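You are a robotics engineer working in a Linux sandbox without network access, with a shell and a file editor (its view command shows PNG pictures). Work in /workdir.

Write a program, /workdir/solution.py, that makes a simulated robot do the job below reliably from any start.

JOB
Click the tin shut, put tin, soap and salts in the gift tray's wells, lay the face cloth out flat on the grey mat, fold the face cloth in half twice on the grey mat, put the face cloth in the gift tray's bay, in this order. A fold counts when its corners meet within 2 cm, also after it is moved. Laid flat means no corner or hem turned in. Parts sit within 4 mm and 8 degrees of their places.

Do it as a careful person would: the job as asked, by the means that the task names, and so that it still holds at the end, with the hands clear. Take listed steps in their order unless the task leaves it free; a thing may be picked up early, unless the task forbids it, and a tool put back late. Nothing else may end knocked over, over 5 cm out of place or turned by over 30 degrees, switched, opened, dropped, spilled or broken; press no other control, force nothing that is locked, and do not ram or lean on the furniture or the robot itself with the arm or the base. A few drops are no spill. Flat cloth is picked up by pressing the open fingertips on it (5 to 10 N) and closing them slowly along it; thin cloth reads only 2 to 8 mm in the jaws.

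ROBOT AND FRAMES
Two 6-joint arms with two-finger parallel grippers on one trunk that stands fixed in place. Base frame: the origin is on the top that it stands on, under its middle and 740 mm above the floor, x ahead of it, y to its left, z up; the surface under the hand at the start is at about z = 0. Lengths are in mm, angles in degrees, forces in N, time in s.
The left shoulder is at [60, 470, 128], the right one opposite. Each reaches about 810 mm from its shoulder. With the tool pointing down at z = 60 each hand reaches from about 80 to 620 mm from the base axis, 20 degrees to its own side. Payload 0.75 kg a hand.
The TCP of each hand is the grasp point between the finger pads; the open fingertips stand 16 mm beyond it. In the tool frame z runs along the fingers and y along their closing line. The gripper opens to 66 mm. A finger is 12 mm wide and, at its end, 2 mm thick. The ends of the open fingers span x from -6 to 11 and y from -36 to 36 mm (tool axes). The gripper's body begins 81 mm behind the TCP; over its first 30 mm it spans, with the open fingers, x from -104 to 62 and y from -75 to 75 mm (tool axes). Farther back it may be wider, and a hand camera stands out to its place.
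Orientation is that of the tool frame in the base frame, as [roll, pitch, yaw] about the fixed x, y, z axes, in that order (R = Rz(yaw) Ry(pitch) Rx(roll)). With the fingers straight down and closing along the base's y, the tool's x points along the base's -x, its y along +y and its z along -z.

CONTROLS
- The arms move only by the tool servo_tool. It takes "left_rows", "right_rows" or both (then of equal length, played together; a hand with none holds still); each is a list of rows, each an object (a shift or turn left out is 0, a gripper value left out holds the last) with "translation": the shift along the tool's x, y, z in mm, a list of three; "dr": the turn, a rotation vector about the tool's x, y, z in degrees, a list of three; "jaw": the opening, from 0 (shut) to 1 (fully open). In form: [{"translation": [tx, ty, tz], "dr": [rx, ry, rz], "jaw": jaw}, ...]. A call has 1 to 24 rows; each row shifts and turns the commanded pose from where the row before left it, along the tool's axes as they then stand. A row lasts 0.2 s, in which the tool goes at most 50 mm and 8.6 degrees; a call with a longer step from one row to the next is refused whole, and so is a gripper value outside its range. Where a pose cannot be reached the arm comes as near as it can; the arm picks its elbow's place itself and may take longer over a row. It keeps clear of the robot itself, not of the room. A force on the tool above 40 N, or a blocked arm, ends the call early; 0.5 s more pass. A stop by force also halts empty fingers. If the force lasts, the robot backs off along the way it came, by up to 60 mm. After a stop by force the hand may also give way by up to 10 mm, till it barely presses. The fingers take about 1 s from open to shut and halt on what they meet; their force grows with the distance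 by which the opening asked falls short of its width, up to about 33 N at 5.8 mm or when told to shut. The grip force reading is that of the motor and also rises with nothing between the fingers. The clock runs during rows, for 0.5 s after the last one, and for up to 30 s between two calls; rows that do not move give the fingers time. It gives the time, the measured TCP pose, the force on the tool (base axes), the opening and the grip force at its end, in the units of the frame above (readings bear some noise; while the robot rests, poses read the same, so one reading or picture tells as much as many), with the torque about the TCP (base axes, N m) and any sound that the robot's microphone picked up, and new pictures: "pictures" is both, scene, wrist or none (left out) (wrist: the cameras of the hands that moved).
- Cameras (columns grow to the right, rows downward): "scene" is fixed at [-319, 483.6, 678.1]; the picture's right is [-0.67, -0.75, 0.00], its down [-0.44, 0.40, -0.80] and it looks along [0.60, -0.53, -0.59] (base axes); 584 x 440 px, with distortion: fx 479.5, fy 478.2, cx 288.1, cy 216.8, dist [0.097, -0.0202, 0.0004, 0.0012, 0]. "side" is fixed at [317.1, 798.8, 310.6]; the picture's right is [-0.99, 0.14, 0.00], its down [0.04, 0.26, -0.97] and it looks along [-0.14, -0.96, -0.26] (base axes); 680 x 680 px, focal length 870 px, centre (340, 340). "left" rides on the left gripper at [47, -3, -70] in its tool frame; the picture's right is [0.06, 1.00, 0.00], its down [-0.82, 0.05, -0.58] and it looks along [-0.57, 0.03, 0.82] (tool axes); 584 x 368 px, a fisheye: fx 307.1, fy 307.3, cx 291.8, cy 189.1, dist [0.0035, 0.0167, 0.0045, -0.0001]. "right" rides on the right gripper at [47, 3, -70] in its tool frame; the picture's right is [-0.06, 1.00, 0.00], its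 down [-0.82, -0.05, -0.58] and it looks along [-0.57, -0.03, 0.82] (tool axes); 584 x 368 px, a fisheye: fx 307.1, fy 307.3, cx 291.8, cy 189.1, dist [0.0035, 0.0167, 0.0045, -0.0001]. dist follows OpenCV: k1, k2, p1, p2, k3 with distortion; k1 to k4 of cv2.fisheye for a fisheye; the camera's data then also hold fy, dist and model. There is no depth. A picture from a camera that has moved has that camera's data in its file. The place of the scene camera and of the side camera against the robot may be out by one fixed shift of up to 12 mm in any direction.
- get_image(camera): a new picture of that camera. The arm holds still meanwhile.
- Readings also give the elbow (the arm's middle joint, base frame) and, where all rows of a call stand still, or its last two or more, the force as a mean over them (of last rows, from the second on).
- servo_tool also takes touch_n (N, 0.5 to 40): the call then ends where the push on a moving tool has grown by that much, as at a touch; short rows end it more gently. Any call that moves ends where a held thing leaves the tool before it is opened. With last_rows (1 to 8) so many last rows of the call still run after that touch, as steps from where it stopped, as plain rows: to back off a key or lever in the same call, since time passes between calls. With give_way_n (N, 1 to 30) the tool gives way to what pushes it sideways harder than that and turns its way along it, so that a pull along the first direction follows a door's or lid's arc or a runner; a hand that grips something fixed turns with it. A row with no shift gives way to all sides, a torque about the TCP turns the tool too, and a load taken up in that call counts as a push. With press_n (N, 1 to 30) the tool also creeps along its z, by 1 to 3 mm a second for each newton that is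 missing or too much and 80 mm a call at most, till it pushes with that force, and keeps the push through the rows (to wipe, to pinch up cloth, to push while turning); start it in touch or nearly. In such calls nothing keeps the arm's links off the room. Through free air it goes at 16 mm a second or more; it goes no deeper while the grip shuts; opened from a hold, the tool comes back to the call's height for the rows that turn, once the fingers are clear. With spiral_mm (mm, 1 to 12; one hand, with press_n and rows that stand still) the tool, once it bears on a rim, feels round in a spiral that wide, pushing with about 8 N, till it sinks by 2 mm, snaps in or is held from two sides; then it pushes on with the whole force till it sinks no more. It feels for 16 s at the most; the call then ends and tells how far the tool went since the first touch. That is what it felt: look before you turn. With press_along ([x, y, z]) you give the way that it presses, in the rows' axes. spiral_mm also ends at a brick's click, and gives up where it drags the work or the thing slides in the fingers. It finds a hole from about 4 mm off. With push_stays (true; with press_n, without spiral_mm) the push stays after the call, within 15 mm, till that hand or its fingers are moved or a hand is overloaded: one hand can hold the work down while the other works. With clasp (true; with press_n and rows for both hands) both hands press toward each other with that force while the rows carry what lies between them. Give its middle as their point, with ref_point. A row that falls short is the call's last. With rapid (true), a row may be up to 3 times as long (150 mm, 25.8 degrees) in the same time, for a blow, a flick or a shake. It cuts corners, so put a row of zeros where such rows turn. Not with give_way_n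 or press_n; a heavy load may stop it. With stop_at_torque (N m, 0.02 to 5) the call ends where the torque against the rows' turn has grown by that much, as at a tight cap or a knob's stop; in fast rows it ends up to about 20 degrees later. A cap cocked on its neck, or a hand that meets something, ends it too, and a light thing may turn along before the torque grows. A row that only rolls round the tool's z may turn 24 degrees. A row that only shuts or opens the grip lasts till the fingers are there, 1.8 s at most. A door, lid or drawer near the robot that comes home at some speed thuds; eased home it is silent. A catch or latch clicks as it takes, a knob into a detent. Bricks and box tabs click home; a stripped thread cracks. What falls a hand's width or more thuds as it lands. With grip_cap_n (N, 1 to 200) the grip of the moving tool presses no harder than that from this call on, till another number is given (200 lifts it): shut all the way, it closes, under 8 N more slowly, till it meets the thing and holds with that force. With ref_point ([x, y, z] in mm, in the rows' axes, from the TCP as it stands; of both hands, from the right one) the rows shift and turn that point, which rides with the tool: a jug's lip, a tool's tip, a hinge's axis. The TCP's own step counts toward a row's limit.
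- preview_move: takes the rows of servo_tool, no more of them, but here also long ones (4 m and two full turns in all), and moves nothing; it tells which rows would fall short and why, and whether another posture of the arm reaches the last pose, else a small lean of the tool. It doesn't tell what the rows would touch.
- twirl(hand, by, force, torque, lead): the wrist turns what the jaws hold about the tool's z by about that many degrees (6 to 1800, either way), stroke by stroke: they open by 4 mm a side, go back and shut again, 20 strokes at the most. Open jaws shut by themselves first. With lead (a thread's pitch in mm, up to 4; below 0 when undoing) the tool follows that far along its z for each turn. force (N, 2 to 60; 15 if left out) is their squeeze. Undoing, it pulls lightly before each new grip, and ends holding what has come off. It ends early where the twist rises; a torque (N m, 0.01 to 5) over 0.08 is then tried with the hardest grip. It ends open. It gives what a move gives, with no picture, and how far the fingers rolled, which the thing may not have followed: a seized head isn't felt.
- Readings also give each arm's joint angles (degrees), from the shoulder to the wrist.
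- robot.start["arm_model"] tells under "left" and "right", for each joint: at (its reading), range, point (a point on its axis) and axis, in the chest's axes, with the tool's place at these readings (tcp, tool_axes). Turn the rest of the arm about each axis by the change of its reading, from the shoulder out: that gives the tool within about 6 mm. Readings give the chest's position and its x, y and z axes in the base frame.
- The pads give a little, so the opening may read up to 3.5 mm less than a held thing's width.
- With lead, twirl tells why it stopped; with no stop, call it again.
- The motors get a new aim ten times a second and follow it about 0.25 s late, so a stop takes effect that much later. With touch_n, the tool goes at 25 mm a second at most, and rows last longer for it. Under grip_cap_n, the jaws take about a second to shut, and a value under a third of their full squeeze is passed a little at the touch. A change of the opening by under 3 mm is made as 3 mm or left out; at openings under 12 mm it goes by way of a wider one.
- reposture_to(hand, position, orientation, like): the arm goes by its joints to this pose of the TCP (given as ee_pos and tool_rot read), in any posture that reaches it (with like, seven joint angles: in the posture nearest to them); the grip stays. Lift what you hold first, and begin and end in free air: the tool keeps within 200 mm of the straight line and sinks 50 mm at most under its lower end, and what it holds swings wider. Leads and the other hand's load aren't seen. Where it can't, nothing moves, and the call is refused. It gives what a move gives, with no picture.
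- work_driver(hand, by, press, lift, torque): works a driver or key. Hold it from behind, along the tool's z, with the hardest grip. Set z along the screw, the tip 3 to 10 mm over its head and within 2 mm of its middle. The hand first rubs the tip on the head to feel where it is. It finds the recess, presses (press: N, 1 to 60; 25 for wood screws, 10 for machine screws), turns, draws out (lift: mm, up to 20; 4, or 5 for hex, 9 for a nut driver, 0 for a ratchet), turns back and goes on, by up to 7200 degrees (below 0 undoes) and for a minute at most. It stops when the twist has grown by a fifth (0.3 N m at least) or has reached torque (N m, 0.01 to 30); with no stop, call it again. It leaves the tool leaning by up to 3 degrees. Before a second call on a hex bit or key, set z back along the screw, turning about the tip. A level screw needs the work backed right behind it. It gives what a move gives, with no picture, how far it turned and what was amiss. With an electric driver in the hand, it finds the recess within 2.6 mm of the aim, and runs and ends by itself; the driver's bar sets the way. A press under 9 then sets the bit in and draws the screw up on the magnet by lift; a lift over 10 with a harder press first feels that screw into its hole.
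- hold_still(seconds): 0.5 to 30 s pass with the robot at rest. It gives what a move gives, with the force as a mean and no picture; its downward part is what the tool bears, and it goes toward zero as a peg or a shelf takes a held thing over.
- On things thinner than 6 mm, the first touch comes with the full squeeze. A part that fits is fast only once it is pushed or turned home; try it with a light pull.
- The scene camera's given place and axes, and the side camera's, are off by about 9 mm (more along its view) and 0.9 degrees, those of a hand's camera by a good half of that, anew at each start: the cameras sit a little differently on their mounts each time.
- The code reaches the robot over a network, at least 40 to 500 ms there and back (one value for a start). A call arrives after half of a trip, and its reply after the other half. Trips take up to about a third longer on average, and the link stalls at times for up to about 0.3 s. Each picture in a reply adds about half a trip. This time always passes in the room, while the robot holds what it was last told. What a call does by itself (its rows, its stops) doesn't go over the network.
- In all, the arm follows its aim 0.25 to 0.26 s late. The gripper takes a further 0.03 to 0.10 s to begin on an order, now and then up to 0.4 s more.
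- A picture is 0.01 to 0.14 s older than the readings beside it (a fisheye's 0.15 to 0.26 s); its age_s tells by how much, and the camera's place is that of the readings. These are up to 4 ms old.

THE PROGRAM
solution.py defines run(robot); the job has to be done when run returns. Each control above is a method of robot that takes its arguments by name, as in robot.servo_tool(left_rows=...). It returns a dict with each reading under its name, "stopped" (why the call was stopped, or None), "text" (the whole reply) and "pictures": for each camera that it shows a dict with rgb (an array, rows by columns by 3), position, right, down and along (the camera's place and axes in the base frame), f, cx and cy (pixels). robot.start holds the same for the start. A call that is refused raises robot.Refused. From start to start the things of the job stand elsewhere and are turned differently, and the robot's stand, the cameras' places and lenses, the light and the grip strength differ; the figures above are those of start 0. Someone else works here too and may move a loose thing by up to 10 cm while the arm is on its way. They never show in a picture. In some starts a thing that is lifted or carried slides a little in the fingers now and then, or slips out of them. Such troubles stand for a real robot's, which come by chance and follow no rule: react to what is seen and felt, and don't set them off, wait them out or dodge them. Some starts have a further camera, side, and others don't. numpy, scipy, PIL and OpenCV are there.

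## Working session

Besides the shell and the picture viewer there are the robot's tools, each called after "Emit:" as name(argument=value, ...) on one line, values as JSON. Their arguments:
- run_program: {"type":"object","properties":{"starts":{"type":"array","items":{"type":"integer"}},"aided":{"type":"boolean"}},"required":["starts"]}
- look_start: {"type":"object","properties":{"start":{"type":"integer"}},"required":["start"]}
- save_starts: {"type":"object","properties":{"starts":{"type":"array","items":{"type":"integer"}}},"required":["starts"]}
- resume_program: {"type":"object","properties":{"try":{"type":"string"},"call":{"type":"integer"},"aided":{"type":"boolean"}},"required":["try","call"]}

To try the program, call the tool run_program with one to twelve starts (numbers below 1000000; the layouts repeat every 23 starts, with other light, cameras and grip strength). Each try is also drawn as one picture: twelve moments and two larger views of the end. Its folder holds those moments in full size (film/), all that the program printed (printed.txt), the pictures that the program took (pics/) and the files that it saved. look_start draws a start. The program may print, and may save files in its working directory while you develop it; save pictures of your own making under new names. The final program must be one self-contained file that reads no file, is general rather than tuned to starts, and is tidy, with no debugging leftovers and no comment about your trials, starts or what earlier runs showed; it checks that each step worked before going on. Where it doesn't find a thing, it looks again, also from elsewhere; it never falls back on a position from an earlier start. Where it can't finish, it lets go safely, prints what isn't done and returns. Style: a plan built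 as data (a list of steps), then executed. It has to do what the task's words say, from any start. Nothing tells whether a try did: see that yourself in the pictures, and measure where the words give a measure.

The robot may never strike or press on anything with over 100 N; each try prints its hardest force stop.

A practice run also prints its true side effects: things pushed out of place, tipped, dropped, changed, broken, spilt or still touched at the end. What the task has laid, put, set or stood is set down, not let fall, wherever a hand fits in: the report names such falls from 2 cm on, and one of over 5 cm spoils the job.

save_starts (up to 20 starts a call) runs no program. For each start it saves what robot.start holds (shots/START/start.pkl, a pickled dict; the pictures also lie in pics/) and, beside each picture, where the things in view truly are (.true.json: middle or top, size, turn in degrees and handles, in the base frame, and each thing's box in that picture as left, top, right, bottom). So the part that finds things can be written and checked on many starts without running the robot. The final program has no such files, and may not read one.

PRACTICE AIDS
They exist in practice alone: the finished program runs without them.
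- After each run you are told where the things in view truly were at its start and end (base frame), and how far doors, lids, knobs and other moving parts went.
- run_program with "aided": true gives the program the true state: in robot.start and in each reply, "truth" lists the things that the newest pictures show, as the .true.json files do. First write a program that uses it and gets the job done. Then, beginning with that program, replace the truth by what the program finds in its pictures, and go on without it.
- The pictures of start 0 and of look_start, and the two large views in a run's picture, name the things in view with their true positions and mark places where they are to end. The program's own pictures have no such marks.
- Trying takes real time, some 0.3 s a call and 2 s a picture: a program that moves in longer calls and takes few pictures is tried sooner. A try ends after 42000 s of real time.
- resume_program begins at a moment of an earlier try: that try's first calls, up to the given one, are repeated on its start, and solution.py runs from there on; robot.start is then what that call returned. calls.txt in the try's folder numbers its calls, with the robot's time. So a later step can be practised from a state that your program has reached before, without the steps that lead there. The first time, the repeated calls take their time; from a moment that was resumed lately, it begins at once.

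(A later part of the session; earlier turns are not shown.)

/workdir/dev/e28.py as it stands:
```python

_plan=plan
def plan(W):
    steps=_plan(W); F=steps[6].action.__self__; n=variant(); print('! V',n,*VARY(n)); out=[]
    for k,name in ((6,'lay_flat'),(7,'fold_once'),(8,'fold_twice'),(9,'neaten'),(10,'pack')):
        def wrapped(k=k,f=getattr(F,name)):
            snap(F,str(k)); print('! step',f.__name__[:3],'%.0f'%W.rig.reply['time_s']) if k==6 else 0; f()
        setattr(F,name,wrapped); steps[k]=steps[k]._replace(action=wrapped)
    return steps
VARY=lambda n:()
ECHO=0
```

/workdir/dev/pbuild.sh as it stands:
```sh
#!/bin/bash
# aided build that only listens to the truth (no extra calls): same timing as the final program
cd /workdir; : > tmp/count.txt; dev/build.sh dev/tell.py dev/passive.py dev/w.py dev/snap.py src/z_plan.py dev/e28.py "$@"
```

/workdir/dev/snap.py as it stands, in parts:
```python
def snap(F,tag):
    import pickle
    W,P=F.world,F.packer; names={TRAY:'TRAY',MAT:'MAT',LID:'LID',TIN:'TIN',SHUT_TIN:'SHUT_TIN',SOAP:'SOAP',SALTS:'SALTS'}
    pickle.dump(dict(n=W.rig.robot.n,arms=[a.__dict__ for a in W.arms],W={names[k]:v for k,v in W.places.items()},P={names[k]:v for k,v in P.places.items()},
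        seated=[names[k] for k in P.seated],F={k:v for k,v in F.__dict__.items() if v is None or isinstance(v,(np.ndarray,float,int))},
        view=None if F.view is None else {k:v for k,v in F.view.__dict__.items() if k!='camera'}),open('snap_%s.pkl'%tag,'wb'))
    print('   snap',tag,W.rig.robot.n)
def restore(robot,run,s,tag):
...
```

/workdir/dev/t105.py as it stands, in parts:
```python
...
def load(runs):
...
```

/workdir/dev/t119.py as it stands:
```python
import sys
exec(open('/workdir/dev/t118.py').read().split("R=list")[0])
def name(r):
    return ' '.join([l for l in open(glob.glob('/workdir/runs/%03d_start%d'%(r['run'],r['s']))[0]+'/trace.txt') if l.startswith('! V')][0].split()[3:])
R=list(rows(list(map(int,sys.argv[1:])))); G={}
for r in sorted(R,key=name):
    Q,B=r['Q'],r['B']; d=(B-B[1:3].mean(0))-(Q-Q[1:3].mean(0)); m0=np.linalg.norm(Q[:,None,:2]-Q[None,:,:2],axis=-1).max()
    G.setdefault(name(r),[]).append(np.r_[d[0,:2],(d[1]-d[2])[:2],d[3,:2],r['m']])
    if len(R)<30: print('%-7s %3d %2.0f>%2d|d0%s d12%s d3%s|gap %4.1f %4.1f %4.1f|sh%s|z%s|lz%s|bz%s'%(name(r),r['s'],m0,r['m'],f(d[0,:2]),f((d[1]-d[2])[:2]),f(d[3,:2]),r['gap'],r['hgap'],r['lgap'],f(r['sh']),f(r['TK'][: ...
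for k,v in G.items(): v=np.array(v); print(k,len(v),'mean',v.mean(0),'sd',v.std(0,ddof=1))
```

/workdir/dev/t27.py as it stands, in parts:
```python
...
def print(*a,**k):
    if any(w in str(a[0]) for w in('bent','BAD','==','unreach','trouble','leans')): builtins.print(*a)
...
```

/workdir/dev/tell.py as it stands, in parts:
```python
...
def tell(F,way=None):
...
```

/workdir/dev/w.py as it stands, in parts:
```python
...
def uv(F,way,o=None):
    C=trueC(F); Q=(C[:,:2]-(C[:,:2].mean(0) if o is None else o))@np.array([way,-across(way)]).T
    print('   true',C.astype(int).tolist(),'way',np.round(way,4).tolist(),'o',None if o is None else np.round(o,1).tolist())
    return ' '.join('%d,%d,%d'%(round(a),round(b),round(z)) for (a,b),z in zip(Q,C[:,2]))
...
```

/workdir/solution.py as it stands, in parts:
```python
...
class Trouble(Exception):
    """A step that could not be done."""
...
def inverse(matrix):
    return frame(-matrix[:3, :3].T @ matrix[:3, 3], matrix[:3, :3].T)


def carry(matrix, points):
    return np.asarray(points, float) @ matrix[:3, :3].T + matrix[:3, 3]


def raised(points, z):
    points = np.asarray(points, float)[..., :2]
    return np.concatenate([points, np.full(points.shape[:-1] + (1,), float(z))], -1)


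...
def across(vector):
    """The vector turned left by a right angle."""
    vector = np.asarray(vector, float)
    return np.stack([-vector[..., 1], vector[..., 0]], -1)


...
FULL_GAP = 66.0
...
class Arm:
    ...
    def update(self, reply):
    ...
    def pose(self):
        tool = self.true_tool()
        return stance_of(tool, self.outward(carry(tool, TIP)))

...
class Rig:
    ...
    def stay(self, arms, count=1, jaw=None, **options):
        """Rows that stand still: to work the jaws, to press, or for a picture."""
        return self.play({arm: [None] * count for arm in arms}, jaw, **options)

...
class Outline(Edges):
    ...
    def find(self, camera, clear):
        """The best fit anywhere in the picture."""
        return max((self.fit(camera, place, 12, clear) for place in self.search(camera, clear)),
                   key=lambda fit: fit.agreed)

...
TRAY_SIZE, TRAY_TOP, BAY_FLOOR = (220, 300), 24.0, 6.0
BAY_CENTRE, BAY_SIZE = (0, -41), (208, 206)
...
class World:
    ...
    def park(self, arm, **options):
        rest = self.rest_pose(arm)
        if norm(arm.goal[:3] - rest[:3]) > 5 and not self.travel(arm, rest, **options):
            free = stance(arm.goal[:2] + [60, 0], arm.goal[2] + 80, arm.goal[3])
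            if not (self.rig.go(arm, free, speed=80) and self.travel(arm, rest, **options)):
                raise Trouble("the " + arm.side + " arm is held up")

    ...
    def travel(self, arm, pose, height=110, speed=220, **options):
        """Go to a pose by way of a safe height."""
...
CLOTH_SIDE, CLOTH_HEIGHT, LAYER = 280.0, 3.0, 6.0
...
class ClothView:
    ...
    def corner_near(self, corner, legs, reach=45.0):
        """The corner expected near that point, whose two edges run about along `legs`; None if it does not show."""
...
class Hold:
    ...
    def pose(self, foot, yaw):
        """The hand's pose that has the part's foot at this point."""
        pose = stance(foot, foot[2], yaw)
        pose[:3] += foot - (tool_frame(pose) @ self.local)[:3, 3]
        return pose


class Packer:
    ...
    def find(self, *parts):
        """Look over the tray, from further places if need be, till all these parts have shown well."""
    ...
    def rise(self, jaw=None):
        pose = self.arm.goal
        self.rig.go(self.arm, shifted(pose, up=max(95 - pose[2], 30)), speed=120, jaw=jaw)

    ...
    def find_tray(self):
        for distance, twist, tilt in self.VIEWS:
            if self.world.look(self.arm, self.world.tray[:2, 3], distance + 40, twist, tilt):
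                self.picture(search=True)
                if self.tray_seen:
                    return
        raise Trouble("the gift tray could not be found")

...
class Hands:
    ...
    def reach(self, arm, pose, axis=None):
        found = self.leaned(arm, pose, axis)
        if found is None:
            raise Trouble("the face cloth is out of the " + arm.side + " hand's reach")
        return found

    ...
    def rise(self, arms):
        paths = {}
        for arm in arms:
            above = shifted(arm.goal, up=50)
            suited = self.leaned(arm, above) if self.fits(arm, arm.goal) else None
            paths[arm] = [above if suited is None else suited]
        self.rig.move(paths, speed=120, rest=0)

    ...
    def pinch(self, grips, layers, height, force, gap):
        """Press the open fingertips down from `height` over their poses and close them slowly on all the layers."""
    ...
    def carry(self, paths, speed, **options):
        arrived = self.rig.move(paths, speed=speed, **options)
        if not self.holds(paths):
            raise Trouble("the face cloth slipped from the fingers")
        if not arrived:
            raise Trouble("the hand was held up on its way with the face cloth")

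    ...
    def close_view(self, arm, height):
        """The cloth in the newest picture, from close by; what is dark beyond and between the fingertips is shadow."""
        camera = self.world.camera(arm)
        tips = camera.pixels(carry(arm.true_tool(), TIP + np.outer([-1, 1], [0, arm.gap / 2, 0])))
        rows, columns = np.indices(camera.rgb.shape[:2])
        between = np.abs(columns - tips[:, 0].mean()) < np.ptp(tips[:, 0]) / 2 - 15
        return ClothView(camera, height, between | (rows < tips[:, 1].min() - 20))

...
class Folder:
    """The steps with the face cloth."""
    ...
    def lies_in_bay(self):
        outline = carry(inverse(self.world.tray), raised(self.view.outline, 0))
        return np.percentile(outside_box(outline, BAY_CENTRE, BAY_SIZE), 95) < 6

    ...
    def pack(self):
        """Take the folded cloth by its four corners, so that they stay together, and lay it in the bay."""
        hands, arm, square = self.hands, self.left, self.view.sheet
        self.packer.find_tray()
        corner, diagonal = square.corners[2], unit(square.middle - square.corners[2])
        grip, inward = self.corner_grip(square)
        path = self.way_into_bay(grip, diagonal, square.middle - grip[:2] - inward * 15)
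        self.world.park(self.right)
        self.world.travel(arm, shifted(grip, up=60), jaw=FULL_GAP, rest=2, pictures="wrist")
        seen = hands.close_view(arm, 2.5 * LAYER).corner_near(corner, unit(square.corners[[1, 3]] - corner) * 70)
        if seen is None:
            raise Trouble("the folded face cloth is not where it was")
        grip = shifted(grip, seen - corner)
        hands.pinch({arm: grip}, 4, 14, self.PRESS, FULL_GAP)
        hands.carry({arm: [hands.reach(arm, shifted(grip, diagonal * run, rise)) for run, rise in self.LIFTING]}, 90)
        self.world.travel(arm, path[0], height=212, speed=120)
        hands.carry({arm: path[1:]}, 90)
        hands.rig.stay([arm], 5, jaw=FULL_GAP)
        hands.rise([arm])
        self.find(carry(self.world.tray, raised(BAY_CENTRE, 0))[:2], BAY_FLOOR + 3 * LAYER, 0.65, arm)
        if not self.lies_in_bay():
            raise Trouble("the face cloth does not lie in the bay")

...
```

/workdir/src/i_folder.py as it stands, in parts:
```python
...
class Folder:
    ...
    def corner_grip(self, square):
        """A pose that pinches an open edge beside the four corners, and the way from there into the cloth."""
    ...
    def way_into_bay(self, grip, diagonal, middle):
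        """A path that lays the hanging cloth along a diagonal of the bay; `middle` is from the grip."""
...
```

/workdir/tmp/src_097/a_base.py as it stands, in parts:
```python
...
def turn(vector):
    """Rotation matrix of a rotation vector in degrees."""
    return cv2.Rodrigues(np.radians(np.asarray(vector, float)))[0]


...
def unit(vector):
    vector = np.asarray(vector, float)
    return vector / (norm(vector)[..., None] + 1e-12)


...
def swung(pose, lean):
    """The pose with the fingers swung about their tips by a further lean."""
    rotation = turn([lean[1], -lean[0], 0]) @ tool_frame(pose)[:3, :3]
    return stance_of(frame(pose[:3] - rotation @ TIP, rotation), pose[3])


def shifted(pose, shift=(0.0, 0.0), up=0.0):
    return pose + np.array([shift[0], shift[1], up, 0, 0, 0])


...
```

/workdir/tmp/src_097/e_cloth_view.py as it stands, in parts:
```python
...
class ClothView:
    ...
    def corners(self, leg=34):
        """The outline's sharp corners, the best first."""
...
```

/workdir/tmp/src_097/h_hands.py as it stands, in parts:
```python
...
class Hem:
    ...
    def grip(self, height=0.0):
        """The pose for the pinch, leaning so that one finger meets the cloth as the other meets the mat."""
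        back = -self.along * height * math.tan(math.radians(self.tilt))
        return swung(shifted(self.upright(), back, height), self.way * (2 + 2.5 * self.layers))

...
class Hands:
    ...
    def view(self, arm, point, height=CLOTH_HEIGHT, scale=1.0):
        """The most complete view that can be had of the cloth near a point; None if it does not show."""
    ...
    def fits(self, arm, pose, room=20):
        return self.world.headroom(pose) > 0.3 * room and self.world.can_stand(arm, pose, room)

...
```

```bash
cd /workdir && cat dev/rp.py | head -30; cat > dev/t121.py <<'E'
import pickle,glob,sys
src=''.join(open(f).read() for f in sorted(glob.glob('/workdir/src/[a-y]_*.py')))
exec(src); exec(open('/workdir/dev/snap.py').read())
np.set_printoptions(suppress=True,linewidth=200,precision=0)
class R: pass
for d in sorted(glob.glob('/workdir/runs/094_*')):
    s=int(d.split('start')[1]); r=R(); r.start=pickle.load(open('/workdir/shots/0/start.pkl','rb'))
    F=restore(r,94,s,'10'); F.view.camera=None; H=F.hands; arm=F.left; sq=F.view.sheet
    diag=unit(sq.middle-sq.corners[2]); grip,inward=F.corner_grip(sq); path=F.way_into_bay(grip,diag,sq.middle-grip[:2]-inward*15)
    T=turn([0,0,path[-1][3]-grip[3]])[:2,:2]
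    def most(p,w):
        return max([a for a in range(0,91,10) if all(H.fits(arm,swung(p,-w*b)) for b in range(0,a+1,10))],default=-1)
    print(s,'diag lift',[most(shifted(grip,diag*a,b),diag) for a,b in ((2,40),(15,97),(45,150),(90,190),(0,212))],'lay',[most(p,T@diag) for p in path],'| in lift',[most(shifted(grip,diag*a,b),inward) for a,b in ((2,40),(15,97),(45,150),(90,190),(0,212))],'lay',[most(p,T@inward) for p in path],path[-1])
E
python3 dev/t121.py
```

```text
exec(open('/workdir/dev/lib.py').read()); exec(open('/workdir/dev/snap.py').read())
import ast,re
def marks(d):
    n=0; M=[]; last=None
    for l in open(d+'/trace.txt'):
        if l.startswith('#'): n=int(l.split()[0][1:])
        if l.startswith('   true'):
            a,b=l[8:].split(' way '); w,o=b.split(' o '); last=(np.array(ast.literal_eval(a),float)+.5*np.sign(np.array(ast.literal_eval(a))),np.array(ast.literal_eval(w)),ast.literal_eval(o.strip()))
        if l.startswith('!'): M.append((l[1:].split()[0],n,l[1:].strip(),last))
    return M
def state(run,s,L,n,cam,tag='8'):
    i=next(i for i in range(n,-1,-1) if cam in (L[i]['out'].get('pictures') or {}) and 'left_ee_pos' in L[i]['out'])
    return restore(FakeRobot(L[i]['out']),run,s,tag)
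def dots(im,c,P,col,r=3):
    for p in c.pixels(np.array(P,float)): cv2.circle(im,tuple(np.round(p).astype(int).tolist()),r,col,1)
502 diag lift [0, -1, -1, -1, -1] lay [40, 50, 60, 70, 70, 50, 50] | in lift [0, -1, -1, -1, -1] lay [90, 90, 90, 90, 70, 60, 50] [128. 269.  19. -68.  14.   1.]
527 diag lift [0, -1, -1, -1, -1] lay [30, 40, 50, 60, 50, 40, 30] | in lift [20, -1, -1, -1, -1] lay [60, 70, 80, 90, 70, 60, 50] [183. 285.  19. -81.  14.  -2.]
550 diag lift [0, -1, -1, -1, -1] lay [30, 40, 50, 60, 50, 40, 30] | in lift [10, -1, -1, -1, -1] lay [60, 70, 80, 90, 70, 60, 50] [184. 284.  19. -82.  13.  -2.]
601 diag lift [0, -1, -1, -1, -1] lay [30, 30, 40, 50, 70, 50, 50] | in lift [10, -1, -1, -1, -1] lay [40, 60, 60, 70, 50, 60, 50] [187. 243.  19. -95.  13.  -1.]
602 diag lift [0, -1, -1, -1, -1] lay [30, 40, 50, 60, 70, 50, 50] | in lift [0, -1, -1, -1, -1] lay [70, 80, 90, 70, 50, 60, 50] [115. 249.  19. -84.  13.   1.]
603 diag lift [0, -1, -1, -1, -1] lay [20, 30, 40, 50, 60, 50, 50] | in lift [20, -1, -1, -1, -1] lay [40, 60, 70, 80, 70, 60, 50] [281. 262.  19. -76.  14.  -1.]
604 diag lift [0, -1, -1, -1, -1] lay [30, 40, 50, 60, 50, 40, 30] | in lift [10, -1, -1, -1, -1] lay [60, 70, 80, 90, 70, 60, 50] [183. 263.  19. -81.  14.  -2.]
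605 diag lift [0, -1, -1, -1, -1] lay [30, 40, 50, 60, 50, 40, 30] | in lift [10, -1, -1, -1, -1] lay [50, 70, 70, 90, 70, 60, 50] [211. 266.  19. -85.  13.  -3.]
606 diag lift [0, -1, -1, -1, -1] lay [30, 40, 50, 60, 70, 50, 50] | in lift [10, -1, -1, -1, -1] lay [90, 90, 90, 90, 70, 60, 50] [231. 199.  19. -47.  13.   6.]
607 diag lift [0, -1, -1, -1, -1] lay [40, 50, 60, 60, 50, 40, 30] | in lift [20, -1, -1, -1, -1] lay [90, 90, 90, 90, 70, 60, 50] [172. 253.  19. -45.  12.   6.]
703 diag lift [0, -1, -1, -1, -1] lay [20, 40, 40, 60, 70, 50, 50] | in lift [10, -1, -1, -1, -1] lay [90, 90, 90, 90, 70, 60, 50] [218. 177.  19. -50.  13.   5.]
706 diag lift [0, -1, -1, -1, -1] lay [30, 40, 50, 60, 70, 50, 50] | in lift [10, -1, -1, -1, -1] lay [50, 60, 70, 70, 50, 50, 50] [ 195.  276.   19. -101.   12.   -6.]
```

```bash
cd /workdir && cat > dev/e37.py <<'E'

_N=[None]
_variant=variant
def variant():
    if _N[0] is None: _N[0]=_variant()
    return _N[0]
exec(open('/workdir/tmp/var.py').read())
VARY=lambda n:(VARIANTS[n%len(VARIANTS)][0],)
def pack(self):
    v=dict(lean=0,mix=1.0,share=None,speed=90,inset=31,swing=13,pause=3,endz=0,tray=True); v.update(VARIANTS[variant()%len(VARIANTS)][1])
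    vars(self).update({k:x for k,x in v.items() if k.isupper()})
    hands, arm, square = self.hands, self.left, self.view.sheet; rig=hands.rig
    self.packer.find_tray()
    corner, diagonal = square.corners[2], unit(square.middle - square.corners[2])
    grip, inward = self.corner_grip(square)
    grip = swung(shifted(grip,unit(square.corners[3]-corner)*(v['inset']-31)),inward*(v['swing']-13))
    path = self.way_into_bay(grip, diagonal, square.middle - grip[:2] - inward * 15)
    self.world.park(self.right)
    self.world.travel(arm, shifted(grip, up=60), jaw=FULL_GAP, rest=2, pictures="wrist")
    seen = hands.close_view(arm, 2.5 * LAYER).corner_near(corner, unit(square.corners[[1, 3]] - corner) * 70)
    print("!  stack", grip.round(), None if seen is None else (seen - corner).round(1), uv(self, across(square.ahead), seen))
    if seen is None: raise Trouble("the folded face cloth is not where it was")
    grip = shifted(grip, seen - corner)
    T = turn([0, 0, path[-1][3] - grip[3]])[:2, :2]; d2,i2=T@diagonal,T@inward
    hands.pinch({arm: grip}, 4, 14, self.PRESS, FULL_GAP)
    print("!  took", arm.gap, (arm.pose() - grip)[:3].round(), tell(self))
    hands.carry({arm: [hands.reach(arm, shifted(grip, diagonal * run, rise)) for run, rise in self.LIFTING]}, v['speed'])
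    print("!  hang", arm.gap, tell(self), path[0].round(), path[-1].round())
    self.world.travel(arm, path[0], height=212, speed=120, pictures='both')
    if v['lean']:
        w=unit(i2*(1-v['mix']/2)+d2*v['mix']/2)
        for most in range(v['lean'],-1,-10):
            p=[swung(q,-w*most*s) for q,s in zip(path,v['share'])]
            if all(hands.fits(arm,q) for q in p): break
        print('!  lean',most); path=p
        hands.carry({arm: path[:1]}, 90, rest=v['pause'], pictures='both')
    hands.carry({arm: path[1:3]}, v['speed'], rest=0, pictures='both')
    hands.carry({arm: path[3:]}, v['speed'], pictures='both')
    print("!  laid", arm.gap, tell(self))
    rig.stay([arm], 5, jaw=FULL_GAP)
    hands.rise([arm])
    print("!  free", tell(self, T @ across(square.ahead)))
    self.find(carry(self.world.tray, raised(BAY_CENTRE, 0))[:2], BAY_FLOOR + 3 * LAYER, 0.65, arm)
    print("!  bay", tell(self, T @ across(square.ahead)), (carry(inverse(self.world.tray), raised(self.view.middle, 0))[:2] - BAY_CENTRE).round())
    if not self.lies_in_bay(): raise Trouble("the face cloth does not lie in the bay")
Folder.pack=pack
E
cat > tmp/var.py <<'E'
VARIANTS=[('lean',dict(lean=70,share=(1,1,.65,.3,0,0,0,0),LAYING=((150,204),(150,168),(138,142),(119,115),(80,75),(40,35),(14,9),(0,0))))]
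Folder.SMOOTHING=[[(85,85,27),(22,22,24)],[(85,85,25.5),(22,22,22.5)],[(100,40,25.5),(18,32,22.5)],[(45,95,25.5),(32,22,22.5)]]
E
sed -i "s#^exec(open('/workdir/tmp/var.py').read())##" dev/e37.py; dev/pbuild.sh tmp/var.py dev/e37.py && tail -5 solution.py | cut -c1-150
```

```text
    except BaseException:
        traceback.print_exc(file=sys.stdout); raise
    finally:
        sys.stdout.close(); sys.stdout = real
        print('wall %.0f s' % (_time.time() - log.t0), '|', ' / '.join(l.strip() for l in open('trace.txt') if l.startswith('!'))[:int(globals().get("
```

Emit:
run_program(starts=[724,725,726,727,728,729,730,731,732,733,734,735], aided=true)

```text
start 724: the program ran to its end; ended at 702 s after 270 calls; force stops 0; side effects: none; picture: runs/104_start724/film.png
truly, at the start (base frame, mm): scrub tin middle [231.0, 211.0, 23.0], turned -39.0 degrees; soap bar middle [249.0, 76.0, 20.0], turned -47.0 degrees; bath salt tube middle [311.0, 150.0, 37.0], turned -39.0 degrees; tin lid middle [172.0, 134.0, 12.0], turned -39.0 degrees; face cloth middle [285.0, -480.0, 23.0], its own corners [[284.0, -554.0, 6.0], [335.0, -471.0, 3.0], [251.0, -342.0, 3.0], [225.0, -564.0, 4.0]], 31% lying open; grey mat top [185.0, -210.0, 0.0], turned 90.0 degrees; gift tray's bay top [237.0, 138.0, 6.0], turned -39.0 degrees; gift tray middle [263.0, 170.0, 12.0], turned -39.0 degrees
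truly, at the end (base frame, mm): scrub tin middle [276.0, 296.0, 29.0], turned -35.0 degrees; soap bar middle [333.0, 248.0, 28.0], turned -38.0 degrees; bath salt tube middle [389.0, 206.0, 37.0], turned -35.0 degrees; tin lid middle [276.0, 296.0, 44.0], turned -33.0 degrees; face cloth middle [235.0, 136.0, 21.0], its own corners [[234.0, 221.0, 32.0], [239.0, 230.0, 20.0], [249.0, 225.0, 15.0], [232.0, 224.0, 14.0]], 25% lying open; grey mat top [185.0, -210.0, 0.0], turned 90.0 degrees; gift tray's bay top [237.0, 138.0, 6.0], turned -39.0 degrees; gift tray middle [263.0, 170.0, 12.0], turned -39.0 degrees
wall 816 s |

start 725: the program ran to its end; ended at 611 s after 200 calls; force stops 0; side effects: none; picture: runs/104_start725/film.png
truly, at the start (base frame, mm): scrub tin middle [222.0, 262.0, 23.0], turned -75.0 degrees; soap bar middle [156.0, 144.0, 20.0], turned -83.0 degrees; bath salt tube middle [249.0, 166.0, 37.0], turned -75.0 degrees; tin lid middle [129.0, 236.0, 12.0], turned -75.0 degrees; face cloth middle [309.0, -542.0, 23.0], its own corners [[299.0, -616.0, 5.0], [359.0, -537.0, 3.0], [291.0, -402.0, 3.0], [231.0, -619.0, 4.0]], 32% lying open; grey mat top [185.0, -210.0, 0.0], turned 90.0 degrees; gift tray's bay top [183.0, 201.0, 6.0], turned -75.0 degrees; gift tray middle [223.0, 211.0, 12.0], turned -75.0 degrees
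truly, at the end (base frame, mm): scrub tin middle [309.0, 303.0, 29.0], turned -79.0 degrees; soap bar middle [327.0, 231.0, 28.0], turned -75.0 degrees; bath salt tube middle [344.0, 165.0, 37.0], turned -75.0 degrees; tin lid middle [309.0, 303.0, 44.0], turned -77.0 degrees; face cloth middle [191.0, 196.0, 22.0], its own corners [[107.0, 231.0, 36.0], [107.0, 247.0, 27.0], [118.0, 249.0, 24.0], [121.0, 240.0, 9.0]], 25% lying open; grey mat top [185.0, -210.0, 0.0], turned 90.0 degrees; gift tray's bay top [183.0, 201.0, 6.0], turned -75.0 degrees; gift tray middle [223.0, 211.0, 12.0], turned -75.0 degrees; cotton bud pot middle [675.0, -480.0, 48.0], turned -75.0 degrees
wall 811 s |

start 726: the program ran to its end; ended at 468 s after 179 calls; force stops 0; side effects: none; picture: runs/104_start726/film.png
truly, at the start (base frame, mm): scrub tin middle [195.0, 180.0, 23.0], turned 39.0 degrees; soap bar middle [330.0, 170.0, 20.0], turned 31.0 degrees; bath salt tube middle [271.0, 246.0, 37.0], turned 39.0 degrees; tin lid middle [258.0, 107.0, 12.0], turned 39.0 degrees; face cloth middle [306.0, -483.0, 23.0], its own corners [[293.0, -555.0, 7.0], [358.0, -481.0, 3.0], [296.0, -343.0, 3.0], [228.0, -554.0, 4.0]], 32% lying open; grey mat top [185.0, -210.0, 0.0], turned 90.0 degrees; gift tray's bay top [267.0, 171.0, 6.0], turned 39.0 degrees; gift tray middle [241.0, 203.0, 12.0], turned 39.0 degrees; cotton bud pot middle [675.0, -480.0, 48.0], turned -75.0 degrees
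truly, at the end (base frame, mm): scrub tin middle [121.0, 242.0, 29.0], turned 36.0 degrees; soap bar middle [179.0, 290.0, 28.0], turned 39.0 degrees; bath salt tube middle [233.0, 333.0, 37.0], turned 40.0 degrees; tin lid middle [121.0, 242.0, 44.0], turned 40.0 degrees; face cloth middle [268.0, 164.0, 22.0], its own corners [[177.0, 179.0, 37.0], [171.0, 185.0, 27.0], [184.0, 187.0, 22.0], [183.0, 175.0, 11.0]], 24% lying open; grey mat top [185.0, -210.0, 0.0], turned 90.0 degrees; gift tray's bay top [267.0, 171.0, 6.0], turned 39.0 degrees; gift tray middle [241.0, 203.0, 12.0], turned 39.0 degrees; cotton bud pot middle [675.0, -480.0, 48.0], turned -75.0 degrees
wall 650 s |

start 727: the program ran to its end; ended at 644 s after 255 calls; force stops 0; side effects: none; picture: runs/104_start727/film.png
truly, at the start (base frame, mm): scrub tin middle [348.0, 163.0, 23.0], turned 146.0 degrees; soap bar middle [319.0, 296.0, 20.0], turned 138.0 degrees; bath salt tube middle [264.0, 217.0, 37.0], turned 146.0 degrees; tin lid middle [400.0, 245.0, 12.0], turned 146.0 degrees; face cloth middle [315.0, -392.0, 22.0], its own corners [[303.0, -464.0, 8.0], [368.0, -389.0, 3.0], [295.0, -252.0, 3.0], [242.0, -471.0, 4.0]], 33% lying open; grey mat top [185.0, -110.0, 0.0], turned 90.0 degrees; gift tray's bay top [336.0, 235.0, 6.0], turned 146.0 degrees; gift tray middle [313.0, 201.0, 12.0], turned 146.0 degrees
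truly, at the end (base frame, mm): scrub tin middle [311.0, 75.0, 29.0], turned 143.0 degrees; soap bar middle [248.0, 118.0, 28.0], turned 147.0 degrees; bath salt tube middle [190.0, 154.0, 37.0], turned 150.0 degrees; tin lid middle [311.0, 75.0, 44.0], turned 147.0 degrees; face cloth middle [333.0, 226.0, 21.0], its own corners [[304.0, 320.0, 22.0], [323.0, 326.0, 17.0], [322.0, 309.0, 14.0], [320.0, 306.0, 9.0]], 27% lying open; grey mat top [185.0, -110.0, 0.0], turned 90.0 degrees; gift tray's bay top [335.0, 234.0, 6.0], turned 147.0 degrees; gift tray middle [312.0, 200.0, 12.0], turned 147.0 degrees; cotton bud pot middle [675.0, -380.0, 48.0], turned -75.0 degrees; jar candle middle [665.0, -500.0, 45.0], turned -100.0 degrees
wall 817 s |

start 728: the program ran to its end; ended at 614 s after 240 calls; force stops 0; side effects: none; picture: runs/104_start728/film.png
truly, at the start (base frame, mm): scrub tin middle [225.0, 52.0, 23.0], turned 45.0 degrees; soap bar middle [361.0, 55.0, 20.0], turned 37.0 degrees; bath salt tube middle [295.0, 124.0, 37.0], turned 45.0 degrees; tin lid middle [295.0, -15.0, 12.0], turned 45.0 degrees; face cloth middle [323.0, -411.0, 21.0], its own corners [[309.0, -487.0, 7.0], [379.0, -418.0, 3.0], [335.0, -269.0, 3.0], [246.0, -479.0, 4.0]], 34% lying open; grey mat top [185.0, -110.0, 0.0], turned 90.0 degrees; gift tray's bay top [298.0, 50.0, 6.0], turned 45.0 degrees; cotton bud pot middle [675.0, -380.0, 48.0], turned -75.0 degrees; jar candle middle [665.0, -500.0, 45.0], turned -100.0 degrees; gift tray middle [269.0, 79.0, 12.0], turned 45.0 degrees
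truly, at the end (base frame, mm): scrub tin middle [151.0, 120.0, 29.0], turned 34.0 degrees; soap bar middle [210.0, 168.0, 28.0], turned 39.0 degrees; bath salt tube middle [263.0, 209.0, 37.0], turned 42.0 degrees; tin lid middle [151.0, 120.0, 44.0], turned 36.0 degrees; face cloth middle [297.0, 31.0, 21.0], its own corners [[303.0, 121.0, 26.0], [309.0, 127.0, 12.0], [324.0, 119.0, 15.0], [316.0, 116.0, 9.0]], 26% lying open; grey mat top [185.0, -110.0, 0.0], turned 90.0 degrees; gift tray's bay top [296.0, 46.0, 6.0], turned 39.0 degrees; gift tray middle [270.0, 78.0, 12.0], turned 39.0 degrees; cotton bud pot middle [675.0, -380.0, 48.0], turned -75.0 degrees; jar candle middle [665.0, -500.0, 45.0], turned -100.0 degrees
wall 748 s |

start 729: the program ran to its end; ended at 562 s after 203 calls; force stops 0; side effects: none; picture: runs/104_start729/film.png
truly, at the start (base frame, mm): scrub tin middle [281.0, 268.0, 23.0], turned -102.0 degrees; soap bar middle [169.0, 190.0, 20.0], turned -110.0 degrees; bath salt tube middle [263.0, 169.0, 37.0], turned -102.0 degrees; tin lid middle [185.0, 285.0, 12.0], turned -102.0 degrees; face cloth middle [328.0, -442.0, 23.0], its own corners [[316.0, -513.0, 3.0], [379.0, -440.0, 3.0], [316.0, -302.0, 3.0], [243.0, -512.0, 4.0]], 32% lying open; grey mat top [185.0, -110.0, 0.0], turned 90.0 degrees; gift tray's bay top [219.0, 229.0, 6.0], turned -102.0 degrees; gift tray middle [259.0, 221.0, 12.0], turned -102.0 degrees
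truly, at the end (base frame, mm): scrub tin middle [377.0, 264.0, 29.0], turned -104.0 degrees; soap bar middle [361.0, 192.0, 28.0], turned -102.0 degrees; bath salt tube middle [348.0, 125.0, 37.0], turned -101.0 degrees; tin lid middle [377.0, 264.0, 44.0], turned -101.0 degrees; face cloth middle [223.0, 224.0, 21.0], its own corners [[177.0, 299.0, 30.0], [182.0, 312.0, 21.0], [181.0, 308.0, 14.0], [190.0, 298.0, 9.0]], 26% lying open; grey mat top [185.0, -110.0, 0.0], turned 90.0 degrees; gift tray's bay top [219.0, 229.0, 6.0], turned -102.0 degrees; gift tray middle [259.0, 221.0, 12.0], turned -102.0 degrees
wall 775 s |

start 730: the program ran to its end; ended at 500 s after 204 calls; force stops 0; side effects: none; picture: runs/104_start730/film.png
truly, at the start (base frame, mm): scrub tin middle [308.0, 34.0, 23.0], turned 135.0 degrees; soap bar middle [305.0, 170.0, 20.0], turned 127.0 degrees; bath salt tube middle [236.0, 104.0, 37.0], turned 135.0 degrees; tin lid middle [375.0, 104.0, 12.0], turned 135.0 degrees; face cloth middle [287.0, -554.0, 23.0], its own corners [[284.0, -629.0, 5.0], [332.0, -543.0, 3.0], [251.0, -418.0, 3.0], [219.0, -635.0, 4.0]], 31% lying open; grey mat top [185.0, -210.0, 0.0], turned 90.0 degrees; gift tray's bay top [310.0, 107.0, 6.0], turned 135.0 degrees; gift tray middle [281.0, 78.0, 12.0], turned 135.0 degrees
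truly, at the end (base frame, mm): scrub tin middle [268.0, -41.0, 29.0], turned 138.0 degrees; soap bar middle [213.0, 11.0, 28.0], turned 138.0 degrees; bath salt tube middle [161.0, 56.0, 37.0], turned 143.0 degrees; tin lid middle [268.0, -41.0, 44.0], turned 139.0 degrees; face cloth middle [309.0, 102.0, 18.0], its own corners [[312.0, 191.0, 33.0], [313.0, 202.0, 22.0], [320.0, 195.0, 14.0], [306.0, 189.0, 9.0]], 26% lying open; grey mat top [185.0, -210.0, 0.0], turned 90.0 degrees; gift tray's bay top [317.0, 113.0, 6.0], turned 138.0 degrees; gift tray middle [289.0, 82.0, 12.0], turned 138.0 degrees
wall 696 s |

start 731: the program ran to its end; ended at 558 s after 202 calls; force stops 0; side effects: none; picture: runs/104_start731/film.png
truly, at the start (base frame, mm): scrub tin middle [299.0, 141.0, 23.0], turned 91.0 degrees; soap bar middle [391.0, 241.0, 20.0], turned 83.0 degrees; bath salt tube middle [295.0, 241.0, 37.0], turned 91.0 degrees; tin lid middle [396.0, 145.0, 12.0], turned 91.0 degrees; face cloth middle [273.0, -495.0, 21.0], its own corners [[248.0, -567.0, 7.0], [328.0, -507.0, 3.0], [301.0, -355.0, 3.0], [182.0, -551.0, 6.0]], 34% lying open; grey mat top [185.0, -160.0, 0.0], turned 90.0 degrees; gift tray's bay top [351.0, 192.0, 6.0], turned 91.0 degrees; gift tray middle [310.0, 191.0, 12.0], turned 91.0 degrees
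truly, at the end (base frame, mm): scrub tin middle [205.0, 121.0, 29.0], turned 91.0 degrees; soap bar middle [203.0, 196.0, 28.0], turned 92.0 degrees; bath salt tube middle [202.0, 265.0, 37.0], turned 93.0 degrees; tin lid middle [205.0, 121.0, 44.0], turned 93.0 degrees; face cloth middle [349.0, 186.0, 19.0], its own corners [[294.0, 250.0, 41.0], [287.0, 255.0, 31.0], [299.0, 263.0, 25.0], [283.0, 249.0, 16.0]], 25% lying open; grey mat top [185.0, -160.0, 0.0], turned 90.0 degrees; gift tray's bay top [351.0, 192.0, 6.0], turned 91.0 degrees; gift tray middle [310.0, 191.0, 12.0], turned 91.0 degrees; cotton bud pot middle [675.0, -430.0, 48.0], turned -75.0 degrees
wall 710 s |

start 732: the program ran to its end; ended at 503 s after 193 calls; force stops 0; side effects: none; picture: runs/104_start732/film.png
truly, at the start (base frame, mm): scrub tin middle [145.0, 180.0, 23.0], turned 111.0 degrees; soap bar middle [197.0, 306.0, 20.0], turned 103.0 degrees; bath salt tube middle [107.0, 272.0, 37.0], turned 111.0 degrees; tin lid middle [235.0, 217.0, 12.0], turned 111.0 degrees; face cloth middle [306.0, -510.0, 22.0], its own corners [[281.0, -579.0, 7.0], [360.0, -519.0, 3.0], [319.0, -368.0, 3.0], [214.0, -569.0, 4.0]], 33% lying open; grey mat top [135.0, -160.0, 0.0], turned 90.0 degrees; gift tray's bay top [176.0, 246.0, 6.0], turned 111.0 degrees; gift tray middle [138.0, 231.0, 12.0], turned 111.0 degrees
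truly, at the end (base frame, mm): scrub tin middle [64.0, 130.0, 29.0], turned 105.0 degrees; soap bar middle [36.0, 198.0, 28.0], turned 112.0 degrees; bath salt tube middle [11.0, 263.0, 37.0], turned 112.0 degrees; tin lid middle [64.0, 130.0, 44.0], turned 111.0 degrees; face cloth middle [179.0, 238.0, 22.0], its own corners [[100.0, 284.0, 39.0], [100.0, 294.0, 26.0], [104.0, 290.0, 13.0], [111.0, 281.0, 12.0]], 25% lying open; grey mat top [135.0, -160.0, 0.0], turned 90.0 degrees; gift tray's bay top [176.0, 246.0, 6.0], turned 111.0 degrees; gift tray middle [138.0, 231.0, 12.0], turned 111.0 degrees; cotton bud pot middle [625.0, -430.0, 48.0], turned -75.0 degrees; jar candle middle [615.0, -550.0, 45.0], turned -100.0 degrees
wall 691 s |

start 733: the program ran to its end; ended at 678 s after 241 calls; force stops 0; side effects: none; picture: runs/104_start733/film.png
truly, at the start (base frame, mm): scrub tin middle [237.0, 86.0, 23.0], turned 91.0 degrees; soap bar middle [329.0, 185.0, 20.0], turned 83.0 degrees; bath salt tube middle [233.0, 186.0, 37.0], turned 91.0 degrees; tin lid middle [334.0, 89.0, 12.0], turned 91.0 degrees; face cloth middle [276.0, -354.0, 21.0], its own corners [[263.0, -429.0, 5.0], [332.0, -355.0, 3.0], [277.0, -213.0, 3.0], [189.0, -424.0, 4.0]], 34% lying open; grey mat top [185.0, -60.0, 0.0], turned 90.0 degrees; gift tray's bay top [289.0, 137.0, 6.0], turned 91.0 degrees; gift tray middle [248.0, 136.0, 12.0], turned 91.0 degrees; cotton bud pot middle [675.0, -330.0, 48.0], turned -75.0 degrees; jar candle middle [665.0, -450.0, 45.0], turned -100.0 degrees
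truly, at the end (base frame, mm): scrub tin middle [141.0, 63.0, 29.0], turned 90.0 degrees; soap bar middle [142.0, 140.0, 28.0], turned 90.0 degrees; bath salt tube middle [140.0, 208.0, 37.0], turned 74.0 degrees; tin lid middle [141.0, 63.0, 44.0], turned 93.0 degrees; face cloth middle [284.0, 123.0, 19.0], its own corners [[221.0, 189.0, 33.0], [231.0, 202.0, 22.0], [226.0, 198.0, 17.0], [226.0, 188.0, 12.0]], 26% lying open; grey mat top [185.0, -60.0, 0.0], turned 90.0 degrees; gift tray's bay top [287.0, 132.0, 6.0], turned 90.0 degrees; gift tray middle [246.0, 132.0, 12.0], turned 90.0 degrees; jar candle middle [665.0, -450.0, 45.0], turned -100.0 degrees
wall 825 s |

start 734: the program ran to its end; ended at 595 s after 209 calls; force stops 0; side effects: none; picture: runs/104_start734/film.png
truly, at the start (base frame, mm): scrub tin middle [278.0, 207.0, 23.0], turned -171.0 degrees; soap bar middle [167.0, 285.0, 20.0], turned -179.0 degrees; bath salt tube middle [180.0, 190.0, 37.0], turned -171.0 degrees; tin lid middle [262.0, 302.0, 12.0], turned -171.0 degrees; face cloth middle [271.0, -425.0, 22.0], its own corners [[253.0, -497.0, 7.0], [325.0, -427.0, 3.0], [278.0, -285.0, 3.0], [185.0, -492.0, 5.0]], 33% lying open; grey mat top [135.0, -160.0, 0.0], turned 90.0 degrees; gift tray's bay top [221.0, 252.0, 6.0], turned -171.0 degrees; gift tray middle [227.0, 211.0, 12.0], turned -171.0 degrees; cotton bud pot middle [625.0, -430.0, 48.0], turned -75.0 degrees
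truly, at the end (base frame, mm): scrub tin middle [309.0, 118.0, 29.0], turned -173.0 degrees; soap bar middle [235.0, 106.0, 28.0], turned -171.0 degrees; bath salt tube middle [168.0, 96.0, 37.0], turned -176.0 degrees; tin lid middle [309.0, 118.0, 44.0], turned -171.0 degrees; face cloth middle [221.0, 250.0, 22.0], its own corners [[153.0, 303.0, 46.0], [147.0, 307.0, 32.0], [161.0, 318.0, 26.0], [157.0, 308.0, 15.0]], 24% lying open; grey mat top [135.0, -160.0, 0.0], turned 90.0 degrees; gift tray's bay top [221.0, 252.0, 6.0], turned -171.0 degrees; gift tray middle [227.0, 211.0, 12.0], turned -171.0 degrees; cotton bud pot middle [625.0, -430.0, 48.0], turned -75.0 degrees; jar candle middle [615.0, -550.0, 45.0], turned -100.0 degrees
wall 740 s |

start 735: the program ran to its end; ended at 565 s after 225 calls; force stops 0; side effects: none; picture: runs/104_start735/film.png
truly, at the start (base frame, mm): scrub tin middle [305.0, 185.0, 23.0], turned -144.0 degrees; soap bar middle [170.0, 205.0, 20.0], turned -152.0 degrees; bath salt tube middle [225.0, 125.0, 37.0], turned -144.0 degrees; tin lid middle [246.0, 263.0, 12.0], turned -144.0 degrees; face cloth middle [366.0, -539.0, 22.0], its own corners [[317.0, -595.0, 5.0], [410.0, -564.0, 3.0], [430.0, -412.0, 3.0], [266.0, -567.0, 4.0]], 32% lying open; grey mat top [185.0, -210.0, 0.0], turned 90.0 degrees; gift tray's bay top [233.0, 199.0, 6.0], turned -144.0 degrees; gift tray middle [257.0, 166.0, 12.0], turned -144.0 degrees
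truly, at the end (base frame, mm): scrub tin middle [374.0, 118.0, 29.0], turned -148.0 degrees; soap bar middle [312.0, 75.0, 28.0], turned -144.0 degrees; bath salt tube middle [257.0, 35.0, 37.0], turned -143.0 degrees; tin lid middle [374.0, 118.0, 44.0], turned -145.0 degrees; face cloth middle [244.0, 194.0, 24.0], its own corners [[154.0, 199.0, 40.0], [154.0, 204.0, 23.0], [156.0, 216.0, 23.0], [168.0, 211.0, 20.0]], 24% lying open; grey mat top [185.0, -210.0, 0.0], turned 90.0 degrees; gift tray's bay top [233.0, 199.0, 6.0], turned -144.0 degrees; gift tray middle [257.0, 166.0, 12.0], turned -144.0 degrees; cotton bud pot middle [675.0, -480.0, 48.0], turned -75.0 degrees
wall 738 s |
```

```bash
cd /workdir; python3 dev/t119.py 104; for s in 724 725 726 727 728 729 730 731 732 733 734 735; do echo $s $(grep -h '^!  lean\|^! could' runs/104_start$s/trace.txt) $(grep -h '^!  wiped\|^!  stroked' runs/104_start$s/trace.txt | sed 's/.*<4:\([0-9]*\).*/\1/' | tr '\n' ' '); done; T=stroked,bay python3 dev/t48.py 104 | cut -c1-200
```

```text
lean    724 12>17|d0  0  -4 d12  0  -5 d3 -6  -0|gap 14.2 12.2 12.0|sh  9  -6   9|z 47  45  35  17|lz 62  61  49  32|bz 32  20  15  14
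lean    725 19>21|d0  2  -6 d12  1  -7 d3-10   8|gap 12.9 11.8 11.4|sh 13  -3  10|z 50  32  21  13|lz 64  44  35  20|bz 36  27  24   9
lean    726 10>16|d0  2  -4 d12  3  -8 d3 -8   2|gap 12.8 10.8 10.6|sh  8  -6  10|z 51  48  33   5|lz 66  59  42  17|bz 37  27  22  11
lean    727 21>21|d0 -4  -7 d12 -2  -6 d3  2   4|gap 10.2  8.5  8.4|sh  7  -8  13|z 50  34  23  16|lz 61  45  33  27|bz 22  17  14   9
lean    728 16>20|d0 -0  -3 d12 -1  -2 d3 -0  10|gap 12.6 10.1  9.4|sh 10  -3  10|z 49  32  31  26|lz 65  47  46  42|bz 26  13  15   9
lean    729 15>16|d0  0  -5 d12 -1  -6 d3 -4  16|gap 10.1  8.8  8.6|sh  6  -6   8|z 46  37  32  14|lz 60  51  47  28|bz 30  21  14   9
lean    730 16>15|d0  4   1 d12  0  -6 d3 -6  10|gap 12.5 10.5  9.8|sh  8  -5   8|z 40  43  29   5|lz 58  57  41  23|bz 33  22  14   9
lean    731 22>21|d0  4   7 d12  3   0 d3 -6  -2|gap 12.3 11.4 11.3|sh  6 -11  11|z 49  43  33  12|lz 63  57  45  25|bz 41  31  25  16
lean    732 15>17|d0  4   1 d12  8   4 d3 -9  12|gap 11.8  9.3  8.7|sh  8  -5  10|z 50  32  15  13|lz 63  48  28  24|bz 39  26  13  12
lean    733 21>17|d0  3   2 d12  0  -1 d3 -7   2|gap 11.8  9.3  9.3|sh 10  -5   9|z 48  35  33  24|lz 64  49  47  39|bz 33  23  17  12
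lean    734 22>18|d0  4   4 d12  1  -3 d3 -2   2|gap 11.2 10.4 10.1|sh  9  -7  10|z 50  35  31  26|lz 65  50  40  31|bz 46  32  26  15
lean    735 18>18|d0  3  -4 d12  2   1 d3 -6  14|gap 15.1 13.5 10.7|sh 10  -7   9|z 48  23  19  14|lz 61  37  33  26|bz 40  23  23  20
lean 12 mean [ 2.  -1.5  1.2 -3.2 -5.3  6.5 18.1] sd [2.5 4.3 2.7 3.7 3.5 5.8 2.2]
724 ! lean 20 13 13 12 13 12
725 ! lean 50 17 17 17 19 19
726 ! lean 40 12 11 10 10 10
727 ! lean 30 21 21 21 22 22
728 ! lean 20 14 14 14 17 16
729 ! lean 30 16 16 15 15 15
730 ! lean 20 18 18 17 16 16
731 ! lean 10 21 21 21 21 21
732 ! lean 50 15 13 12 14 15
733 ! lean 20 18 18 18 21 21
734 ! lean 40 19 19 18 22 22
735 ! lean 50 16 15 15 19 18
start variant         | fold1 R(s,x) L(s,x) | max c0-c1 | c2-c3 | mov-lie  z0 || bay max ...
724 lean            | 10  10   4 -12 || 13: -10   8 |  6  10 | -4   2 z23 || 12: -10   4 |  5  10 | -4   1 z24 || 17: -10   2 | 11  13 | -2  -4 z32
725 lean            |  3   6   1  -6 || 17: -17   1 |  1   4 | -7   2 z22 || 19: -18   2 |  2   4 |-10  -2 z23 || 21: -16  -4 | 10   0 | -2 -14 z36
726 lean            |  7   6   2  -9 || 12: -10   5 |  4   7 |  0   1 z22 || 10: -10   0 |  2   8 |  0   0 z22 || 16:  -9   1 |  9   9 |  7  -7 z37
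727 lean            |  7   6   5  -4 || 21: -15  -1 |  5   3 | 11  -5 z19 || 22: -15   0 |  6  -1 |  8 -12 z19 || 21: -16 -12 |  4   1 |  8 -14 z22
728 lean            | 12  10   6 -13 || 14:  -8   7 |  8  11 | -6  -3 z23 || 16:  -8   3 |  7  12 | -6  -6 z24 || 20:  -8   1 |  8   3 | -6 -13 z26
729 lean            |  6   2   3  -4 || 16: -16   1 |  4   3 |  0   9 z26 || 15: -16  -2 |  4   3 |  0   6 z25 || 16: -14  -3 |  8 -10 |  2  -6 z30
730 lean            | 14  11   7 -16 || 18: -11  10 |  7  14 | -1   6 z24 || 16: -14   3 |  6  14 | -2   4 z25 || 15:  -9   7 | 13   7 |  3  -3 z33
731 lean            | 12   6   6 -16 || 21:  -9   4 |  7  14 |-11  -2 z21 || 21:  -8   0 |  7  15 |-10  -6 z21 || 21:  -5   7 | 13  17 | -3  -1 z41
732 lean            | 11  10   6 -12 || 15:  -7   9 |  7   9 | -3   5 z23 || 15: -10  -2 |  7  10 | -4  -2 z24 || 17: -10  -4 | 11  -3 |  6  -6 z39
733 lean            |  7  -3   3  -5 || 18: -17  -5 |  3   4 | -3   4 z22 || 21: -16 -13 |  3   4 | -2   0 z22 || 17: -14 -10 | 10   2 |  2   0 z33
734 lean            | 11  10   7  -9 || 19:  -8   6 |  7   8 |-10  -4 z22 || 22:  -8   2 |  8   6 |-12  -6 z22 || 18:  -5   6 |  9   6 | -7 -10 z46
735 lean            | 11  12   6 -10 || 16:  -5  14 |  7   8 | -9   2 z22 || 18:  -6   1 |  6   8 |-10  -6 z22 || 18:  -4  -3 | 11  -6 | -4 -14 z40
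```

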